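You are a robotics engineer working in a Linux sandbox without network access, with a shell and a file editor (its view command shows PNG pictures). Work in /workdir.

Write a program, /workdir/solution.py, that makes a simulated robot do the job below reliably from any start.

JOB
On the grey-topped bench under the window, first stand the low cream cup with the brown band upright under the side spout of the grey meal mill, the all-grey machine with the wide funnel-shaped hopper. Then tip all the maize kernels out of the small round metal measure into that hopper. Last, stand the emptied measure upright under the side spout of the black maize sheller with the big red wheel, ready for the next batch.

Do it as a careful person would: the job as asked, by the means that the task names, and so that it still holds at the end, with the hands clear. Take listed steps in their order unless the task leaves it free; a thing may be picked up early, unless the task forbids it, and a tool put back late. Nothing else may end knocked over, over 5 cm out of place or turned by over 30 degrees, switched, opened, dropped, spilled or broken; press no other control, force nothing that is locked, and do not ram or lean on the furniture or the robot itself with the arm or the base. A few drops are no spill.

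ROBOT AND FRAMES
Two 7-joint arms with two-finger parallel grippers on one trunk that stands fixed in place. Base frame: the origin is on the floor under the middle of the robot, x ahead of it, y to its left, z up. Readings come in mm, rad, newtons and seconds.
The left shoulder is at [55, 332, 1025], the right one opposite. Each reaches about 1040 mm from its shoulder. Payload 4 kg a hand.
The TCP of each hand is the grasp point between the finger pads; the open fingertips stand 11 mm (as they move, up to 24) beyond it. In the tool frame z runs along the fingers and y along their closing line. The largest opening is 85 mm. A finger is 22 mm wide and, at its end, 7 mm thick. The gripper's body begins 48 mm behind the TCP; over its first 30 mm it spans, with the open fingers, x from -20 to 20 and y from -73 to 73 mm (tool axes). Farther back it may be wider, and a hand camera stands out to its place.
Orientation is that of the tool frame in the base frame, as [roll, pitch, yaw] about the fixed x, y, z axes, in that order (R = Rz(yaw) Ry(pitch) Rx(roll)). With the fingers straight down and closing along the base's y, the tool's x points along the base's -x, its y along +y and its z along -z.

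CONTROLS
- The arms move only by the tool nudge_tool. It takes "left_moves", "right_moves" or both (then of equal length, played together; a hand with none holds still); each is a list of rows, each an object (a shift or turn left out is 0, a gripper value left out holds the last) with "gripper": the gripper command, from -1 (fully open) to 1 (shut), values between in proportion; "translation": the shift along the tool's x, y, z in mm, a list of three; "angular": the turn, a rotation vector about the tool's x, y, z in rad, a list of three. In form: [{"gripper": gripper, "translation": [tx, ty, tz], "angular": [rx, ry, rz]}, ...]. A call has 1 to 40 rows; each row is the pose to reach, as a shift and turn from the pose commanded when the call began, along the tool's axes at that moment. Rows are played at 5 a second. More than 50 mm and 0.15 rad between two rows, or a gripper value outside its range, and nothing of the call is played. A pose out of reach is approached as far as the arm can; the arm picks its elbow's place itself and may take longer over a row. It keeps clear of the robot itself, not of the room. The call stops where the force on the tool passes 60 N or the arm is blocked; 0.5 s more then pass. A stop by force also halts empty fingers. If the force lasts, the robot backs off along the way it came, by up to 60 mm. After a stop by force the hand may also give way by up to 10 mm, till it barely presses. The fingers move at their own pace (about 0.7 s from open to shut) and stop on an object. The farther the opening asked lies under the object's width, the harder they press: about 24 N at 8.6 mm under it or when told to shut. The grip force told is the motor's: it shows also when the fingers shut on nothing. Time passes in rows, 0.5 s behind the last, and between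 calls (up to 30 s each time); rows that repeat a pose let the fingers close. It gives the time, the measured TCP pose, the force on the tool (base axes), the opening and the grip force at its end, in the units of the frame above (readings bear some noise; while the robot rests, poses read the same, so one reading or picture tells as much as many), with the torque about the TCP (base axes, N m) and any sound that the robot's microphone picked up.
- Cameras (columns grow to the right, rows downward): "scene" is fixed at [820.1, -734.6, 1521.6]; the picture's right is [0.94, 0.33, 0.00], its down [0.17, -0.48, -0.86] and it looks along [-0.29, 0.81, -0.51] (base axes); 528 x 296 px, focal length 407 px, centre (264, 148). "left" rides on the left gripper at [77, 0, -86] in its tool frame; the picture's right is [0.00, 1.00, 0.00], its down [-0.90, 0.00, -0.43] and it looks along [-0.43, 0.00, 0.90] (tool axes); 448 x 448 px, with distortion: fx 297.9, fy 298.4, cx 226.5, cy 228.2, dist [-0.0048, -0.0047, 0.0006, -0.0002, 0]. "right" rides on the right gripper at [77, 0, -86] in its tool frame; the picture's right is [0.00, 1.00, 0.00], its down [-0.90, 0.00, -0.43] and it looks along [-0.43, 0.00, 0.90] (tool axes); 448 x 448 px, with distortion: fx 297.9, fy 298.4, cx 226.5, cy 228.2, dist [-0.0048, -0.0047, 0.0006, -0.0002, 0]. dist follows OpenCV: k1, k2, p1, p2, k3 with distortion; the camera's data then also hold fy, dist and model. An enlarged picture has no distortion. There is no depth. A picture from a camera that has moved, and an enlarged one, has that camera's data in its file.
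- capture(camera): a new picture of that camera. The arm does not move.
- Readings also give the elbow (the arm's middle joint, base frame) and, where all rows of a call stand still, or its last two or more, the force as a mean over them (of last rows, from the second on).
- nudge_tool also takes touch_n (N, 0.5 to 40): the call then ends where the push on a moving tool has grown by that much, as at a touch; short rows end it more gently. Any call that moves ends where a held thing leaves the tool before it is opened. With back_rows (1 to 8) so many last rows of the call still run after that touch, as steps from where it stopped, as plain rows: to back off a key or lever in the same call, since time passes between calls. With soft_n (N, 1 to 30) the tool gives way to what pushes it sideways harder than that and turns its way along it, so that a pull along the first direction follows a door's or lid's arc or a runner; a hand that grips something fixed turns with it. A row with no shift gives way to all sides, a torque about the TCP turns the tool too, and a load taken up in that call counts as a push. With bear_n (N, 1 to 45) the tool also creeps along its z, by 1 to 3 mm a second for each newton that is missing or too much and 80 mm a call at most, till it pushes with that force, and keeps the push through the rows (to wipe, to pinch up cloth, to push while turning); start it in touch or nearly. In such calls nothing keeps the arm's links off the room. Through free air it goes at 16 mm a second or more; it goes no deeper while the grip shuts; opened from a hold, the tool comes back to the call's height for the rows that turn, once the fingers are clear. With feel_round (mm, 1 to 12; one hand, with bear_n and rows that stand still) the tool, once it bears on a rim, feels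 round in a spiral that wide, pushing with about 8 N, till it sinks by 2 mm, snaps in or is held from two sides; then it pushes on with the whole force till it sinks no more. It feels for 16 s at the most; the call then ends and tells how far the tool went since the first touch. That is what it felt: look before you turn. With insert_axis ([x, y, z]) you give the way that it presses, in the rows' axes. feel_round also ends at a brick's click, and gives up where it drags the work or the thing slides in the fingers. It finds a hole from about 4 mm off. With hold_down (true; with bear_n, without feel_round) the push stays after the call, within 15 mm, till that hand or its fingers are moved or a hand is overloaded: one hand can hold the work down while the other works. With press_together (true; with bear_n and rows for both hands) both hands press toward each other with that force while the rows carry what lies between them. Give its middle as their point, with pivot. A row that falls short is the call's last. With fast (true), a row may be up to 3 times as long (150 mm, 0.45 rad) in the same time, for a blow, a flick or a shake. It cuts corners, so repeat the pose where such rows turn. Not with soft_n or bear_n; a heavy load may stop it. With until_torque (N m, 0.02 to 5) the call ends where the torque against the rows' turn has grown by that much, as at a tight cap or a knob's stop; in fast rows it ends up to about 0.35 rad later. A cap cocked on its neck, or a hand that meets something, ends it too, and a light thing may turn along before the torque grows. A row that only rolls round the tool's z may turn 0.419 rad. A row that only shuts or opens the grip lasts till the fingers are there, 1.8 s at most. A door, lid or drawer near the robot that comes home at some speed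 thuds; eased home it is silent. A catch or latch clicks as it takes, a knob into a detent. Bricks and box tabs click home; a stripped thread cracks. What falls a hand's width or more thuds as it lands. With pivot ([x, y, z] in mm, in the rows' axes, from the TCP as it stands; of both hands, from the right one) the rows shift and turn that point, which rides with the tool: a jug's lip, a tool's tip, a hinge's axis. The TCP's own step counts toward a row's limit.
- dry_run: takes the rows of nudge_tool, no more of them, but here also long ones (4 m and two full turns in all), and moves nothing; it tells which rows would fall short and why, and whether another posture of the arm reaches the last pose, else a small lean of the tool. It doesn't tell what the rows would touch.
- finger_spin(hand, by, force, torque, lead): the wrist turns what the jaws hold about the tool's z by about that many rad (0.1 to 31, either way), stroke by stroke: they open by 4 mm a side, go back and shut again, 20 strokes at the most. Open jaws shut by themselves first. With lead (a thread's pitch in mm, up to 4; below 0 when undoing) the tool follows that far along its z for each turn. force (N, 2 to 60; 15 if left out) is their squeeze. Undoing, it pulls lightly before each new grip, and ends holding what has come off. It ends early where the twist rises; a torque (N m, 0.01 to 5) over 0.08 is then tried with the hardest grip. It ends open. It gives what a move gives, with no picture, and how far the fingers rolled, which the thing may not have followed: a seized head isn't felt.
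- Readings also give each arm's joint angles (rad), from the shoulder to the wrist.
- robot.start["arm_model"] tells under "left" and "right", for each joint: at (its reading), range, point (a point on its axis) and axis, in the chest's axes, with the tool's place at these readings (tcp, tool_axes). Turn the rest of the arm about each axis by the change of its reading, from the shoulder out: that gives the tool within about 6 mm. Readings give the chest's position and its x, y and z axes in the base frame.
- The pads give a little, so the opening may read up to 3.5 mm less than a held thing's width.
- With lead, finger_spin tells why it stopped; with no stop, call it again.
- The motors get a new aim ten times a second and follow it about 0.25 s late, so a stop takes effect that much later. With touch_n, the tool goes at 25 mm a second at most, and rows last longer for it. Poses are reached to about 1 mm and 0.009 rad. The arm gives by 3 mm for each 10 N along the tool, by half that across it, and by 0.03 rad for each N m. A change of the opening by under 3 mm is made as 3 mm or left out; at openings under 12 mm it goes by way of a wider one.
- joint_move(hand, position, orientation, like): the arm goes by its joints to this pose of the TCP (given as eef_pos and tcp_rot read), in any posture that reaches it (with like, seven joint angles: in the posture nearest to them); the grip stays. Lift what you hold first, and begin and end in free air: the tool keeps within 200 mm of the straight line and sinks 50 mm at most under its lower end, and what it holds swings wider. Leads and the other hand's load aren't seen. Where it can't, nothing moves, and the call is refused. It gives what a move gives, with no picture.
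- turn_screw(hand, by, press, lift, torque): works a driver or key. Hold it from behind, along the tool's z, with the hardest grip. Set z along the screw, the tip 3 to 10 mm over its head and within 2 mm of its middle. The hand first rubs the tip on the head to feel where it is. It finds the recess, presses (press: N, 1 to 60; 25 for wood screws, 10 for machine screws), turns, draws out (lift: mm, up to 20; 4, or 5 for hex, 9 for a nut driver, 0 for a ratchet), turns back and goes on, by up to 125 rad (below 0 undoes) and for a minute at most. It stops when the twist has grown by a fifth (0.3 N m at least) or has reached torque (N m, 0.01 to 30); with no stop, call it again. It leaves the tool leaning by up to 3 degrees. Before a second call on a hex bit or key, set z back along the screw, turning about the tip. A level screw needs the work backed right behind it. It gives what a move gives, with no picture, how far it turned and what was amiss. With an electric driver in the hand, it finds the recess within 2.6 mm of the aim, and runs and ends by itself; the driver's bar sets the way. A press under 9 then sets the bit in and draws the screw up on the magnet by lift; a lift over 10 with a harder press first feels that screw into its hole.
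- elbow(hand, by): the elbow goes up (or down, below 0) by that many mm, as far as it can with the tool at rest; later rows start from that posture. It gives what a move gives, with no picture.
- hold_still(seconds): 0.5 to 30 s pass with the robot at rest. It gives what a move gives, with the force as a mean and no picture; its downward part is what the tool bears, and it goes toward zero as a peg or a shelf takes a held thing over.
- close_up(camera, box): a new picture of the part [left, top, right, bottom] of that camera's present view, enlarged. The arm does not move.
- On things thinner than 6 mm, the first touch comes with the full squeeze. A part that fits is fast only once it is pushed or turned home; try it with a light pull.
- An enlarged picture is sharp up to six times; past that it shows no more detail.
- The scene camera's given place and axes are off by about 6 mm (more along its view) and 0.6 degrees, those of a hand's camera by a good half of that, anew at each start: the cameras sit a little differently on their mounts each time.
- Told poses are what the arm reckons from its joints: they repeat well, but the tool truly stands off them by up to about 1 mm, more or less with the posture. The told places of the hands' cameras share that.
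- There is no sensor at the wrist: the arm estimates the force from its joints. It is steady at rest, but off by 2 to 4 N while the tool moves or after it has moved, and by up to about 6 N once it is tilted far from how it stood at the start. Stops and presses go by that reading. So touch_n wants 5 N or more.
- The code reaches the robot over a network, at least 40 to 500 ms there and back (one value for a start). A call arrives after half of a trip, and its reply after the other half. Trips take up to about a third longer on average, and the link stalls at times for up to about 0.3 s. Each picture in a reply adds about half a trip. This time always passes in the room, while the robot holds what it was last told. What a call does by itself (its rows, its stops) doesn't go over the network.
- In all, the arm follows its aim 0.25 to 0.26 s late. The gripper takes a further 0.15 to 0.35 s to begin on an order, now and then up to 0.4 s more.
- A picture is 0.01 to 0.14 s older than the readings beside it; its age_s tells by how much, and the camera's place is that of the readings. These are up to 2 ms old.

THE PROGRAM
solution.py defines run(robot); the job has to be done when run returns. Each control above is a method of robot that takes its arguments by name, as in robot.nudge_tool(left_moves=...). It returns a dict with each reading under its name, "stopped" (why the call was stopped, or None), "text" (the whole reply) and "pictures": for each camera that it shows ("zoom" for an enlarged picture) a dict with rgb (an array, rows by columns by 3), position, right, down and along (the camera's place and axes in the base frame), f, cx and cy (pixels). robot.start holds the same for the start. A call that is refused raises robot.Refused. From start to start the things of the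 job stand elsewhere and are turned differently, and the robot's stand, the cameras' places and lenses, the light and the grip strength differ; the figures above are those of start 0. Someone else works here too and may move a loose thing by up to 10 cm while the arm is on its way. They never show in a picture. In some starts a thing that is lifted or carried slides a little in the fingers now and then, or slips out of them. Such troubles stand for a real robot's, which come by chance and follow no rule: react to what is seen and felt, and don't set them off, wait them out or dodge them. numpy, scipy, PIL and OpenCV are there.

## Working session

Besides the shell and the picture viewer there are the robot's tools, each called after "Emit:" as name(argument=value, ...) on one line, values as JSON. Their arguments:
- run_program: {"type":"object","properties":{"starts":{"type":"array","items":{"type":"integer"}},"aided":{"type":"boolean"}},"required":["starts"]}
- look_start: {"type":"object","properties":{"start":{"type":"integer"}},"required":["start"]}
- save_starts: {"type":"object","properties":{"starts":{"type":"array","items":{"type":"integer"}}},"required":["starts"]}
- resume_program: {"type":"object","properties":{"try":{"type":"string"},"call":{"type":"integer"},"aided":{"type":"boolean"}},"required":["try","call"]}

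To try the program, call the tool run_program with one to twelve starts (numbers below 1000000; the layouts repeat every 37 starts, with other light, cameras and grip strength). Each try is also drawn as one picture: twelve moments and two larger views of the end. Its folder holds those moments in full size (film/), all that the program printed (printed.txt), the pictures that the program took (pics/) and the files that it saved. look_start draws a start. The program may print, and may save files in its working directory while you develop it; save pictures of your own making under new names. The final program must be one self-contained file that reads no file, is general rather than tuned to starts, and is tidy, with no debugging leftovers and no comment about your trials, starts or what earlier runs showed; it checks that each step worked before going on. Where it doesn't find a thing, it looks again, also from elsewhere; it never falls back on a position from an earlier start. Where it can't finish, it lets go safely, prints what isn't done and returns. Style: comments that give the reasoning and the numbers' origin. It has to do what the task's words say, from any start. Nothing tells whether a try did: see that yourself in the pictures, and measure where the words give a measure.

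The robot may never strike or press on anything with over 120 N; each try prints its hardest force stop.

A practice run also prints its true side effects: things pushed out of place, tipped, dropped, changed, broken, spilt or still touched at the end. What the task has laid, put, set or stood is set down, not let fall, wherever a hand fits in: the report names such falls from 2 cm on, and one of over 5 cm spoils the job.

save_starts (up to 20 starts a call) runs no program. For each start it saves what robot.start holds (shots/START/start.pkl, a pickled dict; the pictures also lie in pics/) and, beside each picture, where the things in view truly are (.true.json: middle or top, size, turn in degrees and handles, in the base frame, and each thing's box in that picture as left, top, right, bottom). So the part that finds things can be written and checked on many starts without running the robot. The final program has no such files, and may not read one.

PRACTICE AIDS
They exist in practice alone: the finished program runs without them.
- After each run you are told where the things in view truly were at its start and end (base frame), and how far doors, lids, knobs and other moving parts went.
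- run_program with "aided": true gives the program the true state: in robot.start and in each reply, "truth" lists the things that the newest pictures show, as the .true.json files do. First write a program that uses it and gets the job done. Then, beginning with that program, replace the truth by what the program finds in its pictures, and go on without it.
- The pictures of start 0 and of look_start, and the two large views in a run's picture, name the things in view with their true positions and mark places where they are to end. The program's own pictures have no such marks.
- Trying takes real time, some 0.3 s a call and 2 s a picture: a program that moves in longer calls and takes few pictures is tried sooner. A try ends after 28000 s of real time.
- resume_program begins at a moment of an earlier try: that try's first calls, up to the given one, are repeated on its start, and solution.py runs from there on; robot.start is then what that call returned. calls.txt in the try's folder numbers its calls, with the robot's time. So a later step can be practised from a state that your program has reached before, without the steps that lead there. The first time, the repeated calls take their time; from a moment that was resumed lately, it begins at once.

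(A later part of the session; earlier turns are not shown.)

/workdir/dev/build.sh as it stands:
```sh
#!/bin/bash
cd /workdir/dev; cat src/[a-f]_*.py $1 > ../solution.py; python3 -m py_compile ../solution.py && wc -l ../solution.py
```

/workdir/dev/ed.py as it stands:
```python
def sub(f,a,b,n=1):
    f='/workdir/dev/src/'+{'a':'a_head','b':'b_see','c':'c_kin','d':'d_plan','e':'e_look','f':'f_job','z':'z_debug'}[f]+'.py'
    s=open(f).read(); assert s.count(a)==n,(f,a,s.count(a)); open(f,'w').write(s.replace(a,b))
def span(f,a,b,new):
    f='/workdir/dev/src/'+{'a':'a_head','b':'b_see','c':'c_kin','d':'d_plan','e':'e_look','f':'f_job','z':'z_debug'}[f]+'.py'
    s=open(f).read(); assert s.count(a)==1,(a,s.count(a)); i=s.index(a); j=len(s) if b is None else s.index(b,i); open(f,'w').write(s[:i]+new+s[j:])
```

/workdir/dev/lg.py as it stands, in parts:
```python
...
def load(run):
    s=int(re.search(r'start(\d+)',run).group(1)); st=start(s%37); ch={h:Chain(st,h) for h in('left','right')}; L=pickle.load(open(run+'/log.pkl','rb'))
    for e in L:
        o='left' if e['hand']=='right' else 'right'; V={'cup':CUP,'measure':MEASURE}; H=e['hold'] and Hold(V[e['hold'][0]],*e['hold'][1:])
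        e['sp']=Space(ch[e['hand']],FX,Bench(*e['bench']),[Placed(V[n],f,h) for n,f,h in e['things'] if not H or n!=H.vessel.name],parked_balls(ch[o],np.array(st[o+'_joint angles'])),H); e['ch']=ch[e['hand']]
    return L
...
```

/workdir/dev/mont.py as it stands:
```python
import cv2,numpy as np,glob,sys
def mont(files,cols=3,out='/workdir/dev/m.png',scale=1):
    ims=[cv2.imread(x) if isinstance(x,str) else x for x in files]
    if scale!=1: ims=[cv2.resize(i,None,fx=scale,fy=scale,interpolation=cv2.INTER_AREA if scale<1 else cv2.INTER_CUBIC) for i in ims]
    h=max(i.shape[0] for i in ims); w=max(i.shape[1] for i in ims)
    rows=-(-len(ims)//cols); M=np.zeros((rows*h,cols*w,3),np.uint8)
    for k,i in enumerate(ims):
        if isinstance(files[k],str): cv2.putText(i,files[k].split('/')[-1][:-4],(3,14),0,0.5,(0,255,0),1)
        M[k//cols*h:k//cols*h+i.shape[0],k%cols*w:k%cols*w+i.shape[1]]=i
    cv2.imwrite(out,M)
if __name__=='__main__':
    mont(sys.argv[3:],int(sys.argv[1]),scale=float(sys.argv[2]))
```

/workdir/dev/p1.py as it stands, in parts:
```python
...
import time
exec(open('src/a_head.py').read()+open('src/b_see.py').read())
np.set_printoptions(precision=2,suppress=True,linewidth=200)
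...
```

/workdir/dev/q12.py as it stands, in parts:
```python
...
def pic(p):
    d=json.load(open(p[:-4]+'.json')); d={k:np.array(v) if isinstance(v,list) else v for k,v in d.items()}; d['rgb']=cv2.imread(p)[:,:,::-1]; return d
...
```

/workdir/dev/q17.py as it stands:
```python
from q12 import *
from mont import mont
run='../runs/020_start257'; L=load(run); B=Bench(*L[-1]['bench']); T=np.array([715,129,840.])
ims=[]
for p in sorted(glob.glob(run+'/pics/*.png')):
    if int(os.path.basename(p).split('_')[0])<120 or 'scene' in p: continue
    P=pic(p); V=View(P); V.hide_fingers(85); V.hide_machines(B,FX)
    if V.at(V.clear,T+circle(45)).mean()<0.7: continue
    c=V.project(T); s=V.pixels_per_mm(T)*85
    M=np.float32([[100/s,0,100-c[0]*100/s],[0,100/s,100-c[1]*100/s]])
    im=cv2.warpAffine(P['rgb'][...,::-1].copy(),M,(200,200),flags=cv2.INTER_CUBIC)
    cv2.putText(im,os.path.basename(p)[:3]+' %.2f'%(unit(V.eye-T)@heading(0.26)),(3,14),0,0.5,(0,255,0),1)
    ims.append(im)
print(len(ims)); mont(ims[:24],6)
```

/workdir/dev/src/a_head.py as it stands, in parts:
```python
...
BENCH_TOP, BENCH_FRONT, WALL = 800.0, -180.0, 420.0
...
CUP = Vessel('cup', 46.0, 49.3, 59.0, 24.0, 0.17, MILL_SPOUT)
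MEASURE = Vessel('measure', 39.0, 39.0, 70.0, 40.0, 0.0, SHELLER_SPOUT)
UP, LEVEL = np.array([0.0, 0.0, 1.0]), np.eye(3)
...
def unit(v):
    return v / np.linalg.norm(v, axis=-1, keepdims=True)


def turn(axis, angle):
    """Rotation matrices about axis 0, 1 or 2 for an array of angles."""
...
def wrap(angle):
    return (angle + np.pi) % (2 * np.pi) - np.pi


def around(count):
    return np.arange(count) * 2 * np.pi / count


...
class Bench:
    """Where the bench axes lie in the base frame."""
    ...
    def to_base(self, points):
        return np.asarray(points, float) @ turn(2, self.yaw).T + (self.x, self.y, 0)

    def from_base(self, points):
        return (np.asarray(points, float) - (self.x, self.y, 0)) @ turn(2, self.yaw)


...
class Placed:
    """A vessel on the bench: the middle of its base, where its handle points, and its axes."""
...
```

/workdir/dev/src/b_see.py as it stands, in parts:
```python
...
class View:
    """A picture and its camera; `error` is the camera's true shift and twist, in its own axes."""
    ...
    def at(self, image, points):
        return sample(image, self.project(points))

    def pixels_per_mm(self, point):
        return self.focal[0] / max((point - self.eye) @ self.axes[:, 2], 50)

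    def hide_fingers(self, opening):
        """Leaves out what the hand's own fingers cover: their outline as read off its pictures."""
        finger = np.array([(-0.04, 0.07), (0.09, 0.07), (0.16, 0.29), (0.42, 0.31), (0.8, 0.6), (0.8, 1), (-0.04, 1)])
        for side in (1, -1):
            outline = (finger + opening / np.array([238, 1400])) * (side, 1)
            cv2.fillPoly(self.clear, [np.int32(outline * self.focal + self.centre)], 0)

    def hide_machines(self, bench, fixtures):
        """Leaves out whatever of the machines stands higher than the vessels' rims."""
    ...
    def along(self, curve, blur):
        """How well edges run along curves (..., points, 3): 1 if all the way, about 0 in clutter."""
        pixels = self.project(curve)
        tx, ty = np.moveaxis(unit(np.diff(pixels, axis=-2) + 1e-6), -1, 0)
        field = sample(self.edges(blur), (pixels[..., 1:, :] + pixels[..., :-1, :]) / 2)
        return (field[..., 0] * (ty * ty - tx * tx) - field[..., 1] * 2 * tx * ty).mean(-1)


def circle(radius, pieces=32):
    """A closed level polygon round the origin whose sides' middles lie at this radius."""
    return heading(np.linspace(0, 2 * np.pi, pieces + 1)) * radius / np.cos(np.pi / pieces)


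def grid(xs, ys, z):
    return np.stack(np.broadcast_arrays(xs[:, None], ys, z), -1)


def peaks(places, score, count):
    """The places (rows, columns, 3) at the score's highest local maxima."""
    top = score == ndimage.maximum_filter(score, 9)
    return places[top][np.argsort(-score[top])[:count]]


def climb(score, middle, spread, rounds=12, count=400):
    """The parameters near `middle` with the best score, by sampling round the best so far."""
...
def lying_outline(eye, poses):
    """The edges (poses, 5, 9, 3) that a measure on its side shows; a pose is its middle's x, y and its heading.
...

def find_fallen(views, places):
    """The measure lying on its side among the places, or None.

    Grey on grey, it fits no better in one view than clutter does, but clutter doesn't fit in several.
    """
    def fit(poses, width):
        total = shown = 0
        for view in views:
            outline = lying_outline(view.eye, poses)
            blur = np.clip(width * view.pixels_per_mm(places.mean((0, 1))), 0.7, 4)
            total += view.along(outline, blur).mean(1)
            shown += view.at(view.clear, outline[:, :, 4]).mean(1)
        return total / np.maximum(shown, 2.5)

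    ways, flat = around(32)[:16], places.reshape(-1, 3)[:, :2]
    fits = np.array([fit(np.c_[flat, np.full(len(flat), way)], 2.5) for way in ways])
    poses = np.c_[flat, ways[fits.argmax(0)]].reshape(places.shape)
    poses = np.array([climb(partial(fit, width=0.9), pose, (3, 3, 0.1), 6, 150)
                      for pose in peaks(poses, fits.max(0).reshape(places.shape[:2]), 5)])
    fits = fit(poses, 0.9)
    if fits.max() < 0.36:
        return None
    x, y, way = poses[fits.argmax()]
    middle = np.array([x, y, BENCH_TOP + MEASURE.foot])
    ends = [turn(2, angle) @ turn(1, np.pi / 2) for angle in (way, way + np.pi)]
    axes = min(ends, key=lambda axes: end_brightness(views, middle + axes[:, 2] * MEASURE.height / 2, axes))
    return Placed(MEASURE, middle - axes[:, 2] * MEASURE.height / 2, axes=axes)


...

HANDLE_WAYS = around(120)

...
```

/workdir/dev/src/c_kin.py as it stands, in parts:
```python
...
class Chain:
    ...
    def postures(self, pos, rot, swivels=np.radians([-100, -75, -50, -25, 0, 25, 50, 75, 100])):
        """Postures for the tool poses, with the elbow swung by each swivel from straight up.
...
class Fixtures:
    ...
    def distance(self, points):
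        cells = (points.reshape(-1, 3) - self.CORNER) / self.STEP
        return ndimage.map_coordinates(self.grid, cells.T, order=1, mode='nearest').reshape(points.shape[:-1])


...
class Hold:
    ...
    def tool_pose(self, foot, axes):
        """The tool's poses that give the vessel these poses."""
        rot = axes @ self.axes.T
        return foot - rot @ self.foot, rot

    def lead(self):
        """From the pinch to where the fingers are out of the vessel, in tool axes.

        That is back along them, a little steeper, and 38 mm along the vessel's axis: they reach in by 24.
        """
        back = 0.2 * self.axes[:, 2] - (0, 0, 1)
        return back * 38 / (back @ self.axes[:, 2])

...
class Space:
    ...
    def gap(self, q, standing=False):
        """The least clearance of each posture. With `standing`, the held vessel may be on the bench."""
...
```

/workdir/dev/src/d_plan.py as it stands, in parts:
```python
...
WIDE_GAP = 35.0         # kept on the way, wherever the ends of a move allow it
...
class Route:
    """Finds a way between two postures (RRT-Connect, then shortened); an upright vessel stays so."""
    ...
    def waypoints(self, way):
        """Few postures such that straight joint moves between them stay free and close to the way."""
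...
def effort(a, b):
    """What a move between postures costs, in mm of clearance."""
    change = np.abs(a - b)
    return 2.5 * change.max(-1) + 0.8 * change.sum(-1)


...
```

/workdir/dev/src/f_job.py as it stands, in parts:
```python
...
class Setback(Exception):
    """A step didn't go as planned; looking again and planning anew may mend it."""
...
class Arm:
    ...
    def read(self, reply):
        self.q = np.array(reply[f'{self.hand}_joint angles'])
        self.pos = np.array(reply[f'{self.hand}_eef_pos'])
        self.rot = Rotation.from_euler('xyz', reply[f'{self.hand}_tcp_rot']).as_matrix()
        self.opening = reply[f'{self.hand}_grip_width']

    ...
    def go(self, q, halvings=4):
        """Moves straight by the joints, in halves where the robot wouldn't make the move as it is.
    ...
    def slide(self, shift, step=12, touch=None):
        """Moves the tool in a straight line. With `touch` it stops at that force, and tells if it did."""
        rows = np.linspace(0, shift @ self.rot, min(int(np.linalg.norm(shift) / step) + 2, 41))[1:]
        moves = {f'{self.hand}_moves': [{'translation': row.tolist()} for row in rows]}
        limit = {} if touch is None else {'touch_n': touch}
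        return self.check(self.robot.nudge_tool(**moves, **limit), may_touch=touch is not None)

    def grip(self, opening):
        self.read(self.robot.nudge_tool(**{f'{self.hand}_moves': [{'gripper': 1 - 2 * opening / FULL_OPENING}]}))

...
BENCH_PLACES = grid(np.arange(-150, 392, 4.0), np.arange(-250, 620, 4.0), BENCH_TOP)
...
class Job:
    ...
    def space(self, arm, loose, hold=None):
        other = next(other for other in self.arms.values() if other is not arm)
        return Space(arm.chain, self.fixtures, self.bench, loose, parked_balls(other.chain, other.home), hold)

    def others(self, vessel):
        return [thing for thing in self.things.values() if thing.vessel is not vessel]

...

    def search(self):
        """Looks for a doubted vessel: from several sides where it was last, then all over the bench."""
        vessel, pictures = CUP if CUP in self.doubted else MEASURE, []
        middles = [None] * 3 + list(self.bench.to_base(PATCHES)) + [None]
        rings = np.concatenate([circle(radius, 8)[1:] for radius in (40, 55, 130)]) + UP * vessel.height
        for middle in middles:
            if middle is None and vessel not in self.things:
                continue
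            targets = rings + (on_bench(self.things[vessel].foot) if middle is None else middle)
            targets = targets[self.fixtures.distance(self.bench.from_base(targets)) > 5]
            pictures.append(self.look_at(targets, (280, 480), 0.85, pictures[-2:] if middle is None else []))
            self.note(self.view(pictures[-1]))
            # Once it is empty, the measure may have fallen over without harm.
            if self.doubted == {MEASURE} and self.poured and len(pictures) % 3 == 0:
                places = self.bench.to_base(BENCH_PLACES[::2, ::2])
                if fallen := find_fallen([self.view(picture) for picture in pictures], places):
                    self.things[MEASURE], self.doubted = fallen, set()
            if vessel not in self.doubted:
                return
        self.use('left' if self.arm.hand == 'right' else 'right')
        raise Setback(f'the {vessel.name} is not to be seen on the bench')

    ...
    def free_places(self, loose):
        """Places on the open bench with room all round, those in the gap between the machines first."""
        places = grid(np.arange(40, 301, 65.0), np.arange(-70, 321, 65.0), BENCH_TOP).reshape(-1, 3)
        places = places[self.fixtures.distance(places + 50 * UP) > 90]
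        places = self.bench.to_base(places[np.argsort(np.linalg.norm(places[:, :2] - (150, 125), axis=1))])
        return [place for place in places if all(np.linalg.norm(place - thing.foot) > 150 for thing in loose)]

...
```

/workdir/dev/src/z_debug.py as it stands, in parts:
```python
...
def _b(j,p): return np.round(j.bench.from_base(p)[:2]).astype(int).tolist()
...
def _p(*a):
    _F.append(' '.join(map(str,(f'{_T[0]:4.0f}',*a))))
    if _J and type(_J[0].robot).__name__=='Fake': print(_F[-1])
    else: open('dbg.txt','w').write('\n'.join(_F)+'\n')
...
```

View /workdir/dev/m.png

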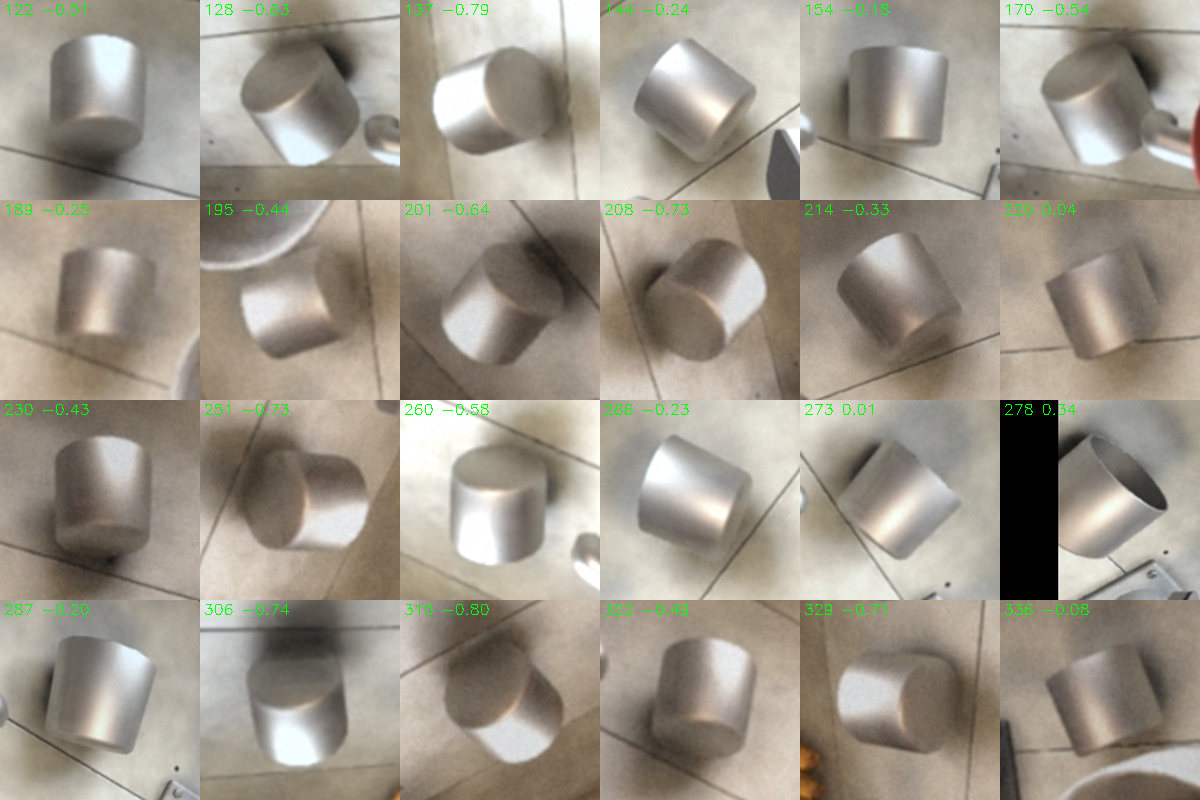

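```bash
cd /workdir/dev; cat > q18.py <<'E'
from q12 import *
run='../runs/020_start257'; L=load(run); B=Bench(*L[-1]['bench']); T=np.array([715,129,840.])
ends=[turn(2,a)@turn(1,np.pi/2) for a in(.26,.26+np.pi)]
out=[[],[]]
for p in sorted(glob.glob(run+'/pics/*.png')):
    if int(os.path.basename(p).split('_')[0])<120 or 'scene' in p: continue
    P=pic(p); V=View(P); V.hide_fingers(85); V.hide_machines(B,FX)
    if V.at(V.clear,T+circle(45)).mean()<0.7: continue
    best=climb(lambda t:V.along(lying_outline(V.eye,t),1.0).mean(1),(715,129,.26),(3,3,.08),6,150)
    for k in (0,1):
        a=turn(2,best[2]+k*np.pi)@turn(1,np.pi/2); m=np.r_[best[:2],840]+35*a[:,2]
        c=unit(V.eye-m)@a[:,2]
        if c<0.15: continue
        face=m+np.r_[circle(10,6),circle(20,12),circle(30,18)]@a.T
        b=V.at(cv2.GaussianBlur(V.colour[...,0],(0,0),0.8),face)
        out[k].append(f'{c:.2f}:{np.ptp(np.percentile(b,[10,90])):.2f}')
print('mouth',out[0]); print('base',sorted(out[1]))
E
python3 q18.py
```

```text
mouth ['0.24:0.63', '0.18:0.71', '0.22:0.63', '0.17:0.65', '0.48:0.70']
base ['0.15:0.24', '0.16:0.21', '0.16:0.22', '0.17:0.16', '0.20:0.12', '0.21:0.37', '0.22:0.89', '0.23:0.19', '0.23:0.22', '0.26:0.37', '0.28:0.29', '0.30:0.32', '0.32:0.29', '0.34:0.29', '0.35:0.52', '0.36:0.44', '0.37:0.34', '0.39:0.27', '0.40:0.37', '0.42:0.57', '0.44:0.46', '0.44:0.51', '0.46:0.47', '0.50:0.38', '0.54:0.34', '0.55:0.31', '0.58:0.28', '0.59:0.49', '0.60:0.25', '0.60:0.34', '0.62:0.41', '0.64:0.27', '0.66:0.38', '0.67:0.30', '0.69:0.31', '0.69:0.32', '0.69:0.40', '0.70:0.44', '0.72:0.56', '0.73:0.29', '0.73:0.53', '0.77:0.31', '0.78:0.41']
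```

```bash
cd /workdir/dev; sed -i 's/^    c=V.project(T); s=/    if unit(V.eye-T)@heading(0.26)<0.15: continue\n    c=V.project(T); s=/; s/mont(ims\[:24\],6)/mont(ims[:8],4)/' q17.py; python3 q17.py
```

```text
7
```

View /workdir/dev/m.png

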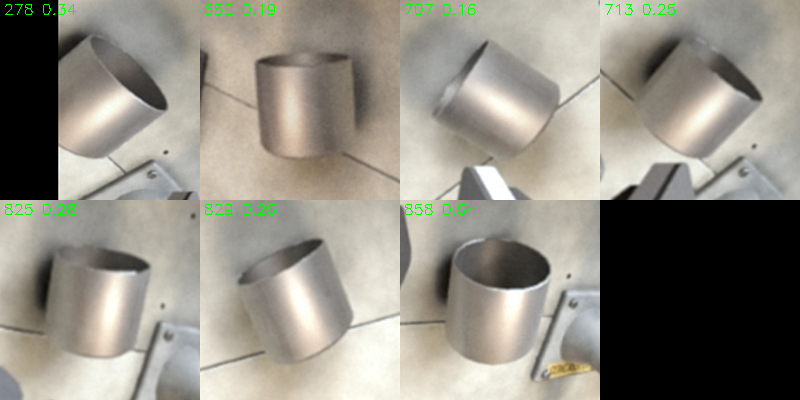

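```bash
cd /workdir/dev; cat > q18.py <<'E'
from q12 import *
run='../runs/020_start257'; L=load(run); B=Bench(*L[-1]['bench']); T=np.array([715,129,840.])
out=[[],[]]
for p in sorted(glob.glob(run+'/pics/*.png')):
    if int(os.path.basename(p).split('_')[0])<120 or 'scene' in p: continue
    P=pic(p); V=View(P); V.hide_fingers(85); V.hide_machines(B,FX)
    if V.at(V.clear,T+circle(45)).mean()<0.7: continue
    best=climb(lambda t:V.along(lying_outline(V.eye,t),1.0).mean(1),(715,129,.26),(3,3,.08),6,150)
    for k in (0,1):
        a=turn(2,best[2]+k*np.pi)@turn(1,np.pi/2); m=np.r_[best[:2],840]+35*a[:,2]
        c=unit(V.eye-m)@a[:,2]
        if c<0.15: continue
        Bm=cv2.GaussianBlur(V.colour[...,0],(0,0),0.6)
        g=grid(np.array([-12.,0,12]),np.linspace(-30,30,9),0.)
        b=V.at(Bm,m+g@a.T)
        A=np.ptp(b.mean(0))
        side=V.at(Bm,m+grid(np.linspace(-10,10,3),np.array([-31.,31]),0.)@a.T).mean(0)
        bench=np.median(V.at(Bm,m+circle(110)-40*UP))
        hue=V.at(V.colour,m+g@a.T).mean((0,1))-np.median(V.at(V.colour,m+circle(110)-40*UP),0)
        out[k].append((c,A,side.min()-bench,b[2].mean()-b[0].mean(),*hue))
np.set_printoptions(precision=2,suppress=True,linewidth=150)
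print('mouth\n',np.array(out[0])); b=np.array(out[1]); print('base'); print(np.percentile(b,[0,10,50,90,100],axis=0)); print(np.percentile(b[b[:,0]>.3],[0,10,50,90,100],axis=0))
E
python3 q18.py
```

```text
mouth
 [[ 0.24  0.61 -0.9   0.13 -0.57  0.01 -0.02]
 [ 0.18  0.71 -0.86  0.21 -0.77  0.01 -0.01]
 [ 0.22  0.55 -0.55  0.22 -0.6  -0.   -0.02]
 [ 0.17  0.81 -1.04  0.06 -0.61  0.   -0.03]
 [ 0.48  0.47 -1.07  0.31 -0.84  0.01 -0.01]]
base
[[ 0.15  0.1  -1.06 -0.62 -0.69  0.02  0.02]
 [ 0.21  0.11 -0.7  -0.17 -0.66  0.03  0.04]
 [ 0.44  0.22 -0.61 -0.08 -0.57  0.05  0.06]
 [ 0.71  0.35 -0.38 -0.01 -0.34  0.06  0.09]
 [ 0.78  1.73  2.12  0.03  4.54  0.1   0.14]]
[[ 0.3   0.1  -1.06 -0.62 -0.69  0.02  0.03]
 [ 0.35  0.1  -0.71 -0.18 -0.66  0.03  0.04]
 [ 0.59  0.2  -0.63 -0.1  -0.6   0.05  0.06]
 [ 0.73  0.35 -0.49 -0.06 -0.47  0.06  0.09]
 [ 0.78  1.73  2.12 -0.02  4.54  0.1   0.14]]
```

```bash
cd /workdir/dev; cat > e1.py <<'E'
from ed import *
span('b','def find_fallen(views, places):','HANDLE_WAYS = ','''def find_fallen(views, places, room):
    """The measure lying on its side at one of the places that have `room` for it, or None.

    Grey on grey, it fits no better in one view than clutter does, but clutter doesn't fit in several.
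    """
    def fit(poses, width):
        total = shown = 0
        for view in views:
            outline = lying_outline(view.eye, poses)
            blur = np.clip(width * view.pixels_per_mm(places.mean((0, 1))), 0.7, 4)
            total += view.along(outline, blur).mean(1)
            shown += view.at(view.clear, outline[:, :, 4]).mean(1)
        return total / np.maximum(shown, 2.5)

    ways, flat = around(32)[:16], places.reshape(-1, 3)[:, :2]
    fits = np.array([fit(np.c_[flat, np.full(len(flat), way)], 2.5) for way in ways])
    poses = np.c_[flat, ways[fits.argmax(0)]].reshape(places.shape)
    poses = np.array([climb(partial(fit, width=0.9), pose, (3, 3, 0.1), 6, 150)
                      for pose in peaks(poses, fits.max(0).reshape(room.shape) * room, 5)])
    fits = fit(poses, 0.9)
    if fits.max() < 0.33:       # the measure reaches 0.33 to 0.5, marks and shadows on the bench 0.3
        return None
    x, y, way = poses[fits.argmax()]
    middle = np.array([x, y, BENCH_TOP + MEASURE.foot])
    ends = [turn(2, angle) @ turn(1, np.pi / 2) for angle in (way, way + np.pi)]
    axes = max(ends, key=lambda axes: sum(openness(view, middle, axes) for view in views))
    return Placed(MEASURE, middle - axes[:, 2] * MEASURE.height / 2, axes=axes)


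def openness(view, middle, axes):
    """Above zero if that end of a lying measure to which its z points looks open, below if it looks closed.

    The inside is dark toward one side and lit from above (0.8 to 1 by the sum below); the flat base
    mirrors the bench evenly, and its own shadow low down (0.35 at most). A grazing view counts less.
    """
    face = middle + grid(np.array([-12, 12]), np.linspace(-30, 30, 9), MEASURE.height / 2) @ axes.T
    upper, lower = view.at(view.colour[..., 0], face)
    uneven = np.ptp(upper + lower) / 2 + 1.5 * (lower - upper).mean()
    facing = unit(view.eye - face.mean((0, 1))) @ axes[:, 2]
    return np.clip(uneven - 0.55, -0.3, 0.3) * max(facing - 0.15, 0) * view.at(view.clear, face).min()


''')
sub('f','''            # Once it is empty, the measure may have fallen over without harm.
            if self.doubted == {MEASURE} and self.poured and len(pictures) % 3 == 0:
                places = self.bench.to_base(BENCH_PLACES[::2, ::2])
                if fallen := find_fallen([self.view(picture) for picture in pictures], places):
                    self.things[MEASURE], self.doubted = fallen, set()
''','''            # Once it is empty, the measure may have fallen over without harm.
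            if self.doubted == {MEASURE} and self.poured and len(pictures) % 3 == 0:
                self.note_fallen([self.view(picture) for picture in pictures])
''')
sub('f','''    def search(self):
''','''    def note_fallen(self, views):
        """Takes the measure's place from views, if they show it lying on its side."""
        places = BENCH_PLACES[::2, ::2]
        room = self.fixtures.distance(places + MEASURE.foot * UP) > 30
        room &= np.linalg.norm(self.bench.to_base(places) - self.things[CUP].foot, axis=-1) > 75
        fallen = find_fallen(views, self.bench.to_base(places), room)
        if fallen is not None:
            self.things[MEASURE] = fallen
            self.doubted.remove(MEASURE)

    def search(self):
''')
E
python3 e1.py; ./build.sh src/z_debug.py; cat > q16.py <<'E'
from q12 import *
run='../runs/020_start257'; L=load(run); B=Bench(*L[-1]['bench']); T=np.array([715,129,840.]); P0=grid(np.arange(-150,392,8.),np.arange(-250,620,8.),BENCH_TOP); PL=B.to_base(P0)
room=(FX.distance(P0+40*UP)>30)&(np.linalg.norm(P0[...,:2]-(0,-118),axis=-1)>75)
src=open('src/b_see.py').read(); src=src[src.index('def find_fallen'):src.index('HANDLE_WAYS = ')].replace("    if fits.max() < 0.33:","    INFO[:]=[fits,poses]\n    if 0:"); INFO=[]; exec(src)
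Vs=[]
for p in sorted(glob.glob(run+'/pics/*.png')):
    if int(os.path.basename(p).split('_')[0])<120 or 'scene' in p: continue
    V=View(pic(p)); V.hide_fingers(85); V.hide_machines(B,FX); Vs.append(V)
for k in range(0,75,3):
    vs=Vs[k:k+3]; t=time.time(); r=find_fallen(vs,PL,room); f,P=INFO; ok=np.linalg.norm(P[:,:2]-T[:2],axis=1)<20
    ends=[turn(2,a)@turn(1,np.pi/2) for a in(.26,.26+np.pi)]
    print(k,'vis',np.round(sum(V.at(V.clear,T+circle(45)).mean() for V in vs),1),'true',f[ok].max(initial=0).round(2),'false',f[~ok].max().round(2),B.from_base(np.r_[P[~ok][f[~ok].argmax()][:2],0])[:2].round(),(r.foot+35*r.axes[:,2]-T)[:2].round(),r.axes[:2,2].round(2),np.round([sum(openness(v,T,a) for v in vs) for a in ends],2),f'{time.time()-t:.0f}s')
E
python3 q16.py
```

```text
1600 ../solution.py
0 vis 3.0 true 0.52 false 0.31 [-144.   58.] [1. 1.] [0.97 0.25] [ 0.   -0.41] 2s
3 vis 2.2 true 0.38 false 0.17 [-27. 124.] [-0.  3.] [0.97 0.25] [ 0. -0.] 2s
6 vis 1.3 true 0.27 false 0.28 [-151. -192.] [-213. -372.] [-0.03 -1.  ] [ 0.  -0.1] 2s
9 vis 2.9 true 0.37 false 0.25 [247. 265.] [-1.  2.] [0.96 0.28] [ 0.   -0.22] 2s
12 vis 3.0 true 0.42 false 0.16 [ 50. 260.] [-1. -2.] [0.96 0.27] [ 0.   -0.19] 2s
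15 vis 1.6 true 0.33 false 0.15 [251. 278.] [ 0. -3.] [0.97 0.23] [ 0.   -0.06] 2s
18 vis 2.0 true 0.46 false 0.31 [-111.  -61.] [ 4. -1.] [0.97 0.24] [ 0.   -0.28] 2s
21 vis 2.7 true 0.52 false 0.21 [-128.  -47.] [-0.  2.] [0.97 0.25] [ 0.02 -0.  ] 2s
24 vis 1.5 true 0.31 false 0.15 [320. -18.] [-2.  2.] [0.96 0.27] [0. 0.] 2s
27 vis 2.0 true 0.41 false 0.21 [-132.   48.] [5. 0.] [0.97 0.23] [ 0.   -0.36] 2s
30 vis 3.0 true 0.46 false 0.37 [-150.   54.] [-1. -4.] [0.97 0.26] [ 0.   -0.24] 2s
33 vis 1.2 true 0.27 false 0.21 [335. 502.] [-1. -3.] [0.97 0.24] [ 0.   -0.15] 2s
36 vis 2.0 true 0.49 false 0.3 [-133.   55.] [ 2. -2.] [0.97 0.25] [ 0.   -0.29] 2s
39 vis 3.0 true 0.42 false 0.29 [-128.  -35.] [1. 2.] [0.97 0.26] [ 0.   -0.14] 2s
42 vis 2.2 true 0.37 false 0.15 [ 57. 262.] [4. 0.] [0.96 0.27] [ 0.   -0.12] 2s
45 vis 2.4 true 0.45 false 0.24 [-14.  99.] [0. 1.] [0.96 0.28] [ 0.   -0.34] 2s
48 vis 3.0 true 0.43 false 0.26 [-141.   53.] [-1. -3.] [0.97 0.25] [ 0.   -0.22] 2s
51 vis 1.5 true 0.24 false 0.13 [233.  31.] [ 0. -2.] [0.97 0.24] [ 0.   -0.06] 2s
54 vis 1.3 true 0.28 false 0.21 [-143.  345.] [9. 1.] [0.97 0.25] [ 0.   -0.17] 2s
57 vis 1.9 true 0.27 false 0.18 [-138.  342.] [ 3. -3.] [0.98 0.2 ] [0. 0.] 2s
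60 vis 1.0 true 0.17 false 0.24 [-128.   53.] [-192. -127.] [0.01 1.  ] [ 0.   -0.01] 2s
63 vis 1.6 true 0.31 false 0.22 [-139.  165.] [2. 1.] [0.96 0.26] [ 0.   -0.13] 2s
66 vis 0.8 true 0.0 false 0.17 [ 70. 143.] [  5. -34.] [0.99 0.11] [0. 0.] 2s
69 vis 1.8 true 0.29 false 0.2 [257. 285.] [2. 2.] [0.96 0.27] [0. 0.] 2s
72 vis 1.0 true 0.21 false 0.15 [252. 265.] [ 4. -0.] [0.97 0.23] [ 0.   -0.05] 2s
```

```bash
cd /workdir/dev; cat > e1.py <<'E'
from ed import *
sub('b',"    if fits.max() < 0.33:       # the measure reaches 0.33 to 0.5, marks and shadows on the bench 0.3\n","    if fits.max() < 0.3:        # the measure reaches 0.3 to 0.5, marks and shadows on the bench 0.25\n")
sub('f',"""        room = self.fixtures.distance(places + MEASURE.foot * UP) > 30
""","""        # Along the bench's front, its edge and the cranks make too many lines.
        room = (self.fixtures.distance(places + MEASURE.foot * UP) > 30) & (places[..., 0] > BENCH_FRONT + 75)
""")
E
python3 e1.py; cat > src/y_lay.py <<'E'

_pour=Job.pour; _laid=[]
def _pour2(self):
    _pour(self)
    if _laid: return
    _laid.append(1); arm=self.arm; rng=np.random.default_rng(int(abs(self.bench.x*1000))%9973)
    places=self.free_places(self.others(MEASURE)); space=self.space(arm,self.others(MEASURE),arm.hold)
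    for _ in range(40):
        place=places[rng.integers(len(places))]; way=rng.uniform(0,6.283)
        axes=turn(2,way)@turn(1,np.pi/2)
        q,_i=arm.chain.postures(*arm.hold.tool_pose(place+UP*70-35*axes[:,2],axes@turn(2,around(24))))
        q=q[space.gap(q)>25] if len(q) else q
        if not len(q): continue
        q=q[effort(arm.q,q).argmin()]
        r=Route(space,arm.q,q,WIDE_GAP); r.up=None; w=r.search()
        if w is None: continue
        for x in r.waypoints(w): arm.go(x)
        _p('LAID at',_b(self,place),round(np.degrees(wrap(way-self.bench.yaw))))
        h,arm.hold=arm.hold,None
        arm.grip(60); arm.slide(arm.rot@h.lead()*1.5); arm.slide(UP*100,step=30); arm.grip(0); arm.hold=h
        raise Setback('laid down')
Job.pour=_pour2
E
./build.sh "src/z_debug.py src/y_lay.py"; cat res.py
```

```text
1623 ../solution.py
"""end errors from the pasted truth are not on disk; show compact debug of runs"""
import sys,re
for r in sys.argv[1:]:
    t=open(r+'/dbg.txt').read(); w=[float(x) for x in re.findall(r'w [\d.]+ > ([\d.]+)',t) if float(x)>0]; b=[int(x) for x in re.findall(r'bite (-?\d+)',t)]
    print(r[-12:],'minw',min(w,default='-'),'bite',min(b,default='-'),'unseen',t.count('unseen'),'refused',t.count('refused'),'searches',t.count('search'),'|','; '.join(re.sub(r' *\d+ choose |lean |to \[0, (-118|250)\] |val | \d+s$|sure|eft|ight','',l) for l in t.split('\n') if 'choose' in l))
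```

Emit:
run_program(starts=[1,4,9])

```text
start 1: the program ran to its end; ended at 763 s after 414 calls; force stops 0; side effects: maize measure tipped; picture: runs/021_start1/film.png
truly, at the start (base frame, mm): cider cup middle [856.0, 285.0, 829.0], turned 76.0 degrees; meal mill cup spot top [650.0, 32.0, 800.0], turned -90.0 degrees; maize measure middle [726.0, 395.0, 835.0], turned 82.0 degrees; meal mill hopper middle [650.0, 150.0, 1029.0], turned -90.0 degrees; sheller cup spot top [650.0, 400.0, 800.0], turned -90.0 degrees; sheller crank middle [588.0, 540.0, 945.0], turned to -0.0 degrees (shut 0.0, open 360.0); meal mill crank middle [545.0, 150.0, 875.0], turned to 0.0 degrees (shut 0.0, open 360.0); sausage filler crank middle [528.0, -150.0, 862.0], turned to 0.0 degrees (shut 0.0, open 360.0); egg middle [528.0, -610.0, 824.0], turned -13.0 degrees
truly, at the end (base frame, mm): cider cup middle [644.0, 40.0, 829.0], turned 133.0 degrees; meal mill cup spot top [650.0, 32.0, 800.0], turned -90.0 degrees; maize measure middle [778.0, 340.0, 840.0], turned -67.0 degrees; meal mill hopper middle [650.0, 150.0, 1029.0], turned -90.0 degrees; sheller cup spot top [650.0, 400.0, 800.0], turned -90.0 degrees; sheller crank middle [588.0, 540.0, 945.0], turned to -0.0 degrees (shut 0.0, open 360.0); meal mill crank middle [545.0, 150.0, 875.0], turned to 0.0 degrees (shut 0.0, open 360.0); sausage filler crank middle [528.0, -150.0, 862.0], turned to 0.0 degrees (shut 0.0, open 360.0); egg middle [528.0, -610.0, 824.0], turned -13.0 degrees
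truly, parts that move: sheller crank turns from 0 (shut) to 360 (open) degrees: -0 at the start, -0 to -0 on the way, -0 at the end; meal mill crank turns from 0 (shut) to 360 (open) degrees: 0 at the start, 0 to 0 on the way, 0 at the end; sausage filler crank turns from 0 (shut) to 360 (open) degrees: 0 at the start, 0 to 0 on the way, 0 at the end
Setback: laid down.
Setback: neither arm can take the measure to its place.
Setback: the fingers missed the wall of the measure.
Setback: the fingers missed the wall of the measure.
Setback: the fingers missed the wall of the measure.
Setback: neither arm can take the measure to its place.
Setback: the fingers missed the wall of the measure.
Setback: neither arm can take the measure to its place.
Setback: neither arm can take the measure to its place.
Setback: neither arm can take the measure to its place.
Setback: neither arm can take the measure to its place.
Setback: the fingers missed the wall of the measure.
Setback: neither arm can take the measure to its place.
Setback: neither arm can take the measure to its place.
Setback: the fingers missed the wall of the measure.
Not done: stand the measure under the spout of the sheller.

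start 4: the program ran to its end; ended at 295 s after 189 calls; force stops 0; side effects: none; picture: runs/021_start4/film.png
truly, at the start (base frame, mm): cider cup middle [853.0, -574.0, 829.0], turned 5.0 degrees; meal mill cup spot top [482.0, -437.0, 800.0], turned -135.0 degrees; maize measure middle [790.0, -274.0, 835.0], turned -28.0 degrees; meal mill hopper middle [566.0, -354.0, 1029.0], turned -135.0 degrees; sheller cup spot top [742.0, -177.0, 800.0], turned -135.0 degrees; meal mill crank middle [491.0, -279.0, 875.0], turned to 0.0 degrees (shut 0.0, open 360.0); sausage filler crank middle [267.0, -479.0, 862.0], turned to 0.0 degrees (shut 0.0, open 360.0)
truly, at the end (base frame, mm): cider cup middle [480.0, -423.0, 829.0], turned 102.0 degrees; meal mill cup spot top [482.0, -437.0, 800.0], turned -135.0 degrees; maize measure middle [743.0, -164.0, 835.0], turned -33.0 degrees; meal mill hopper middle [566.0, -354.0, 1029.0], turned -135.0 degrees; meal mill crank middle [491.0, -279.0, 875.0], turned to 0.0 degrees (shut 0.0, open 360.0); sausage filler crank middle [267.0, -479.0, 862.0], turned to 0.0 degrees (shut 0.0, open 360.0)
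truly, parts that move: meal mill crank turns from 0 (shut) to 360 (open) degrees: 0 at the start, 0 to 0 on the way, 0 at the end; sausage filler crank turns from 0 (shut) to 360 (open) degrees: 0 at the start, 0 to 0 on the way, 0 at the end; sheller crank turns from 0 (shut) to 360 (open) degrees: -0 at the start, -0 to -0 on the way, -0 at the end
Setback: the measure has slipped out of the fingers.
Setback: the measure has slipped out of the fingers.
The job is done.

start 9: the program ran to its end; ended at 1315 s after 711 calls; force stops 0; side effects: maize measure tipped; picture: runs/021_start9/film.png
truly, at the start (base frame, mm): cider cup middle [763.0, 60.0, 829.0], turned -40.0 degrees; meal mill cup spot top [650.0, -168.0, 800.0], turned -90.0 degrees; maize measure middle [967.0, 88.0, 835.0], turned -71.0 degrees; meal mill hopper middle [650.0, -50.0, 1029.0], turned -90.0 degrees; sheller cup spot top [650.0, 200.0, 800.0], turned -90.0 degrees; sheller crank middle [588.0, 340.0, 945.0], turned to -0.0 degrees (shut 0.0, open 360.0); sausage filler crank middle [528.0, -350.0, 862.0], turned to 0.0 degrees (shut 0.0, open 360.0); meal mill crank middle [545.0, -50.0, 875.0], turned to 0.0 degrees (shut 0.0, open 360.0)
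truly, at the end (base frame, mm): cider cup middle [662.0, -174.0, 829.0], turned -17.0 degrees; meal mill cup spot top [650.0, -168.0, 800.0], turned -90.0 degrees; maize measure middle [794.0, -64.0, 840.0], turned 1.0 degrees; meal mill hopper middle [650.0, -50.0, 1029.0], turned -90.0 degrees; sheller cup spot top [650.0, 200.0, 800.0], turned -90.0 degrees; sheller crank middle [588.0, 340.0, 945.0], turned to -0.0 degrees (shut 0.0, open 360.0); sausage filler crank middle [528.0, -350.0, 862.0], turned to 0.0 degrees (shut 0.0, open 360.0); meal mill crank middle [545.0, -50.0, 875.0], turned to 0.0 degrees (shut 0.0, open 360.0)
truly, parts that move: sheller crank turns from 0 (shut) to 360 (open) degrees: -0 at the start, -0 to -0 on the way, -0 at the end; sausage filler crank turns from 0 (shut) to 360 (open) degrees: 0 at the start, 0 to 0 on the way, 0 at the end; meal mill crank turns from 0 (shut) to 360 (open) degrees: 0 at the start, 0 to 0 on the way, 0 at the end; separator milk cock turns from 0 (shut) to 30 (open) degrees: -0 at the start, -0 to -0 on the way, -0 at the end; separator crank turns from 0 (shut) to 360 (open) degrees: 0 at the start, 0 to 0 on the way, 0 at the end
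Setback: laid down.
Setback: the measure is no longer where it stood.
Setback: the measure is no longer where it stood.
Setback: the measure is not to be seen on the bench.
Setback: the measure is no longer where it stood.
Setback: the measure is no longer where it stood.
Setback: the measure is no longer where it stood.
Setback: the measure is not to be seen on the bench.
Setback: the measure is not to be seen on the bench.
Setback: the measure is no longer where it stood.
Setback: the measure is no longer where it stood.
Setback: the measure is no longer where it stood.
Setback: the measure is not to be seen on the bench.
Setback: the measure is no longer where it stood.
Setback: the measure is no longer where it stood.
Not done: tip the kernels into the hopper; stand the measure under the spout of the sheller.
```

```bash
cd /workdir/runs; for r in 021_start1 021_start4 021_start9; do echo == $r; cut -c1-110 $r/dbg.txt | head -42; done
```

```text
== 021_start1
  22 survey left m[77,243] c[204,120]77
  22 choose cup left lean 49 to [0, -118] val 24 2s
  43   hold [-2 -3  0] bite 21
  43 refused
  64   hold [-3 -3  1] bite 21
  70 placed m[77,243] c[1,-120]132
  70 choose measure left lean 20 to [170, 125] val 49 7s
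  97     w 4.7 > 4.0 z 44
  99     w 4.0 > 3.2 z 28
 106 placed m[171,124] c[1,-120]132
 106 choose measure left lean 56 to [0, 250] val 58 5s
 132     w 9.4 > 8.6 z 306
 134   hold [ 1  0 -1] bite 21
 176 LAID at [170, 190] -144
 183 SETBACK laid down
 209 search m[96,175]L24 c[1,-120]132
 209 SETBACK neither arm can take the measure to its place
 230 search m[71,166] c[1,-120]132
 230 choose measure left lean 70 to [0, 250] val 47 3s
 255 SETBACK the fingers missed the wall of the measure
 268 search m[71,166] c[1,-120]132
 268 choose measure left lean 70 to [0, 250] val 50 3s
 289 SETBACK the fingers missed the wall of the measure
 314 search m[73,166] c[1,-120]132
 314 choose measure left lean 70 to [0, 250] val 50 3s
 338 SETBACK the fingers missed the wall of the measure
 378 search m[95,176]L24 c[1,-120]132
 378 SETBACK neither arm can take the measure to its place
 412 search m[69,165] c[1,-120]132
 412 choose measure left lean 70 to [0, 250] val 48 3s
 438 SETBACK the fingers missed the wall of the measure
 469 search m[94,175]L24 c[1,-120]132
 469 SETBACK neither arm can take the measure to its place
 503 search m[95,175]L24 c[1,-120]132
 503 SETBACK neither arm can take the measure to its place
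 536 search m[95,175]L23 c[1,-120]132
 536 SETBACK neither arm can take the measure to its place
 571 search m[94,176]L23 c[1,-120]132
 571 SETBACK neither arm can take the measure to its place
 601 search m[74,170] c[1,-120]132
 601 choose measure left lean 70 to [0, 250] val 46 3s
 608 refused
== 021_start4
  19 survey right m[104,213] c[351,36]50
  19 choose cup right lean 57 to [0, -118] val 45 2s
  51   hold [ 1  1 -1] unseen
  57 placed m[104,213] c[0,-117]145
  57 choose measure right lean 63 to [0, 250] val 66 5s
 102     w 9.2 > 7.5 z 354
 121     w 7.1 > 6.1 z 148
 125     w 6.1 > 2.7 z 86
 128     w 2.7 > 0.0 z 70
 128 SETBACK the measure has slipped out of the fingers
 154 search m[288,-145]L86 c[0,-117]145
 154 choose measure right lean 70 to [0, 250] val 37 2s
 184     w 7.1 > 2.7 z 58
 184   hold [-1  0 11] bite 14
 189     w 2.7 > 0.0 z 49
 189 SETBACK the measure has slipped out of the fingers
 219 search m[316,-94]L91 c[0,-117]145
 219 choose measure right lean 70 to [0, 250] val 30 1s
 244     w 8.5 > 7.5 z 58
 244   hold [1 0 7] bite 17
 246     w 7.5 > 2.7 z 62
 246   hold [ 4  0 17] bite 17
 246 SETBACK replan
 262 placed m[-7,259] c[0,-117]145
 275 search m[-7,259]? c[1,-117]146
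 286 search m[-6,259] c[1,-117]146
== 021_start9
  24 survey left m[320,136] c[104,117]-39
  24 choose cup left lean 63 to [0, -118] val 44 4s
  54   hold [-1 -3  1] bite 16
  84 placed m[320,136] c[-3,-120]-19
  84 choose measure left lean 56 to [0, 250] val 65 3s
 159 LAID at [170, -5] 158
 166 SETBACK laid down
 198 search m[213,329] c[-3,-120]-19
 198 choose measure left lean 56 to [0, 250] val 57 5s
 220 SETBACK the measure is no longer where it stood
 236 search m[132,57] c[-3,-120]-19
 236 choose measure left lean 70 to [0, 250] val 57 7s
 257 SETBACK the measure is no longer where it stood
 393 survey right m[137,58]? c[2,-120]-19
 393 SETBACK the measure is not to be seen on the bench
 473 search m[270,288] c[2,-120]-19
 473 choose measure left lean 56 to [0, 250] val 62 3s
 513 SETBACK the measure is no longer where it stood
 543 search m[145,59] c[2,-120]-19
 543 choose measure left lean 70 to [0, 250] val 57 7s
 563 SETBACK the measure is no longer where it stood
 648 search m[148,51] c[2,-120]-19
 648 choose measure left lean 70 to [0, 250] val 57 6s
 664 SETBACK the measure is no longer where it stood
 769 SETBACK the measure is not to be seen on the bench
 887 SETBACK the measure is not to be seen on the bench
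 911 search m[142,56] c[2,-120]-19
 911 choose measure left lean 70 to [0, 250] val 56 5s
 929 SETBACK the measure is no longer where it stood
 968 search m[150,49] c[2,-120]-19
 968 choose measure left lean 70 to [0, 250] val 56 6s
 987 SETBACK the measure is no longer where it stood
1028 search m[149,49] c[2,-120]-19
1028 choose measure right lean 63 to [0, 250] val 60 7s
1069 SETBACK the measure is no longer where it stood
1164 SETBACK the measure is not to be seen on the bench
1197 search m[146,52] c[2,-120]-19
1197 choose measure left lean 70 to [0, 250] val 55 7s
1220 SETBACK the measure is no longer where it stood
1283 search m[136,48] c[2,-120]-19
1283 choose measure left lean 70 to [0, 250] val 55 8s
1302 SETBACK the measure is no longer where it stood
```

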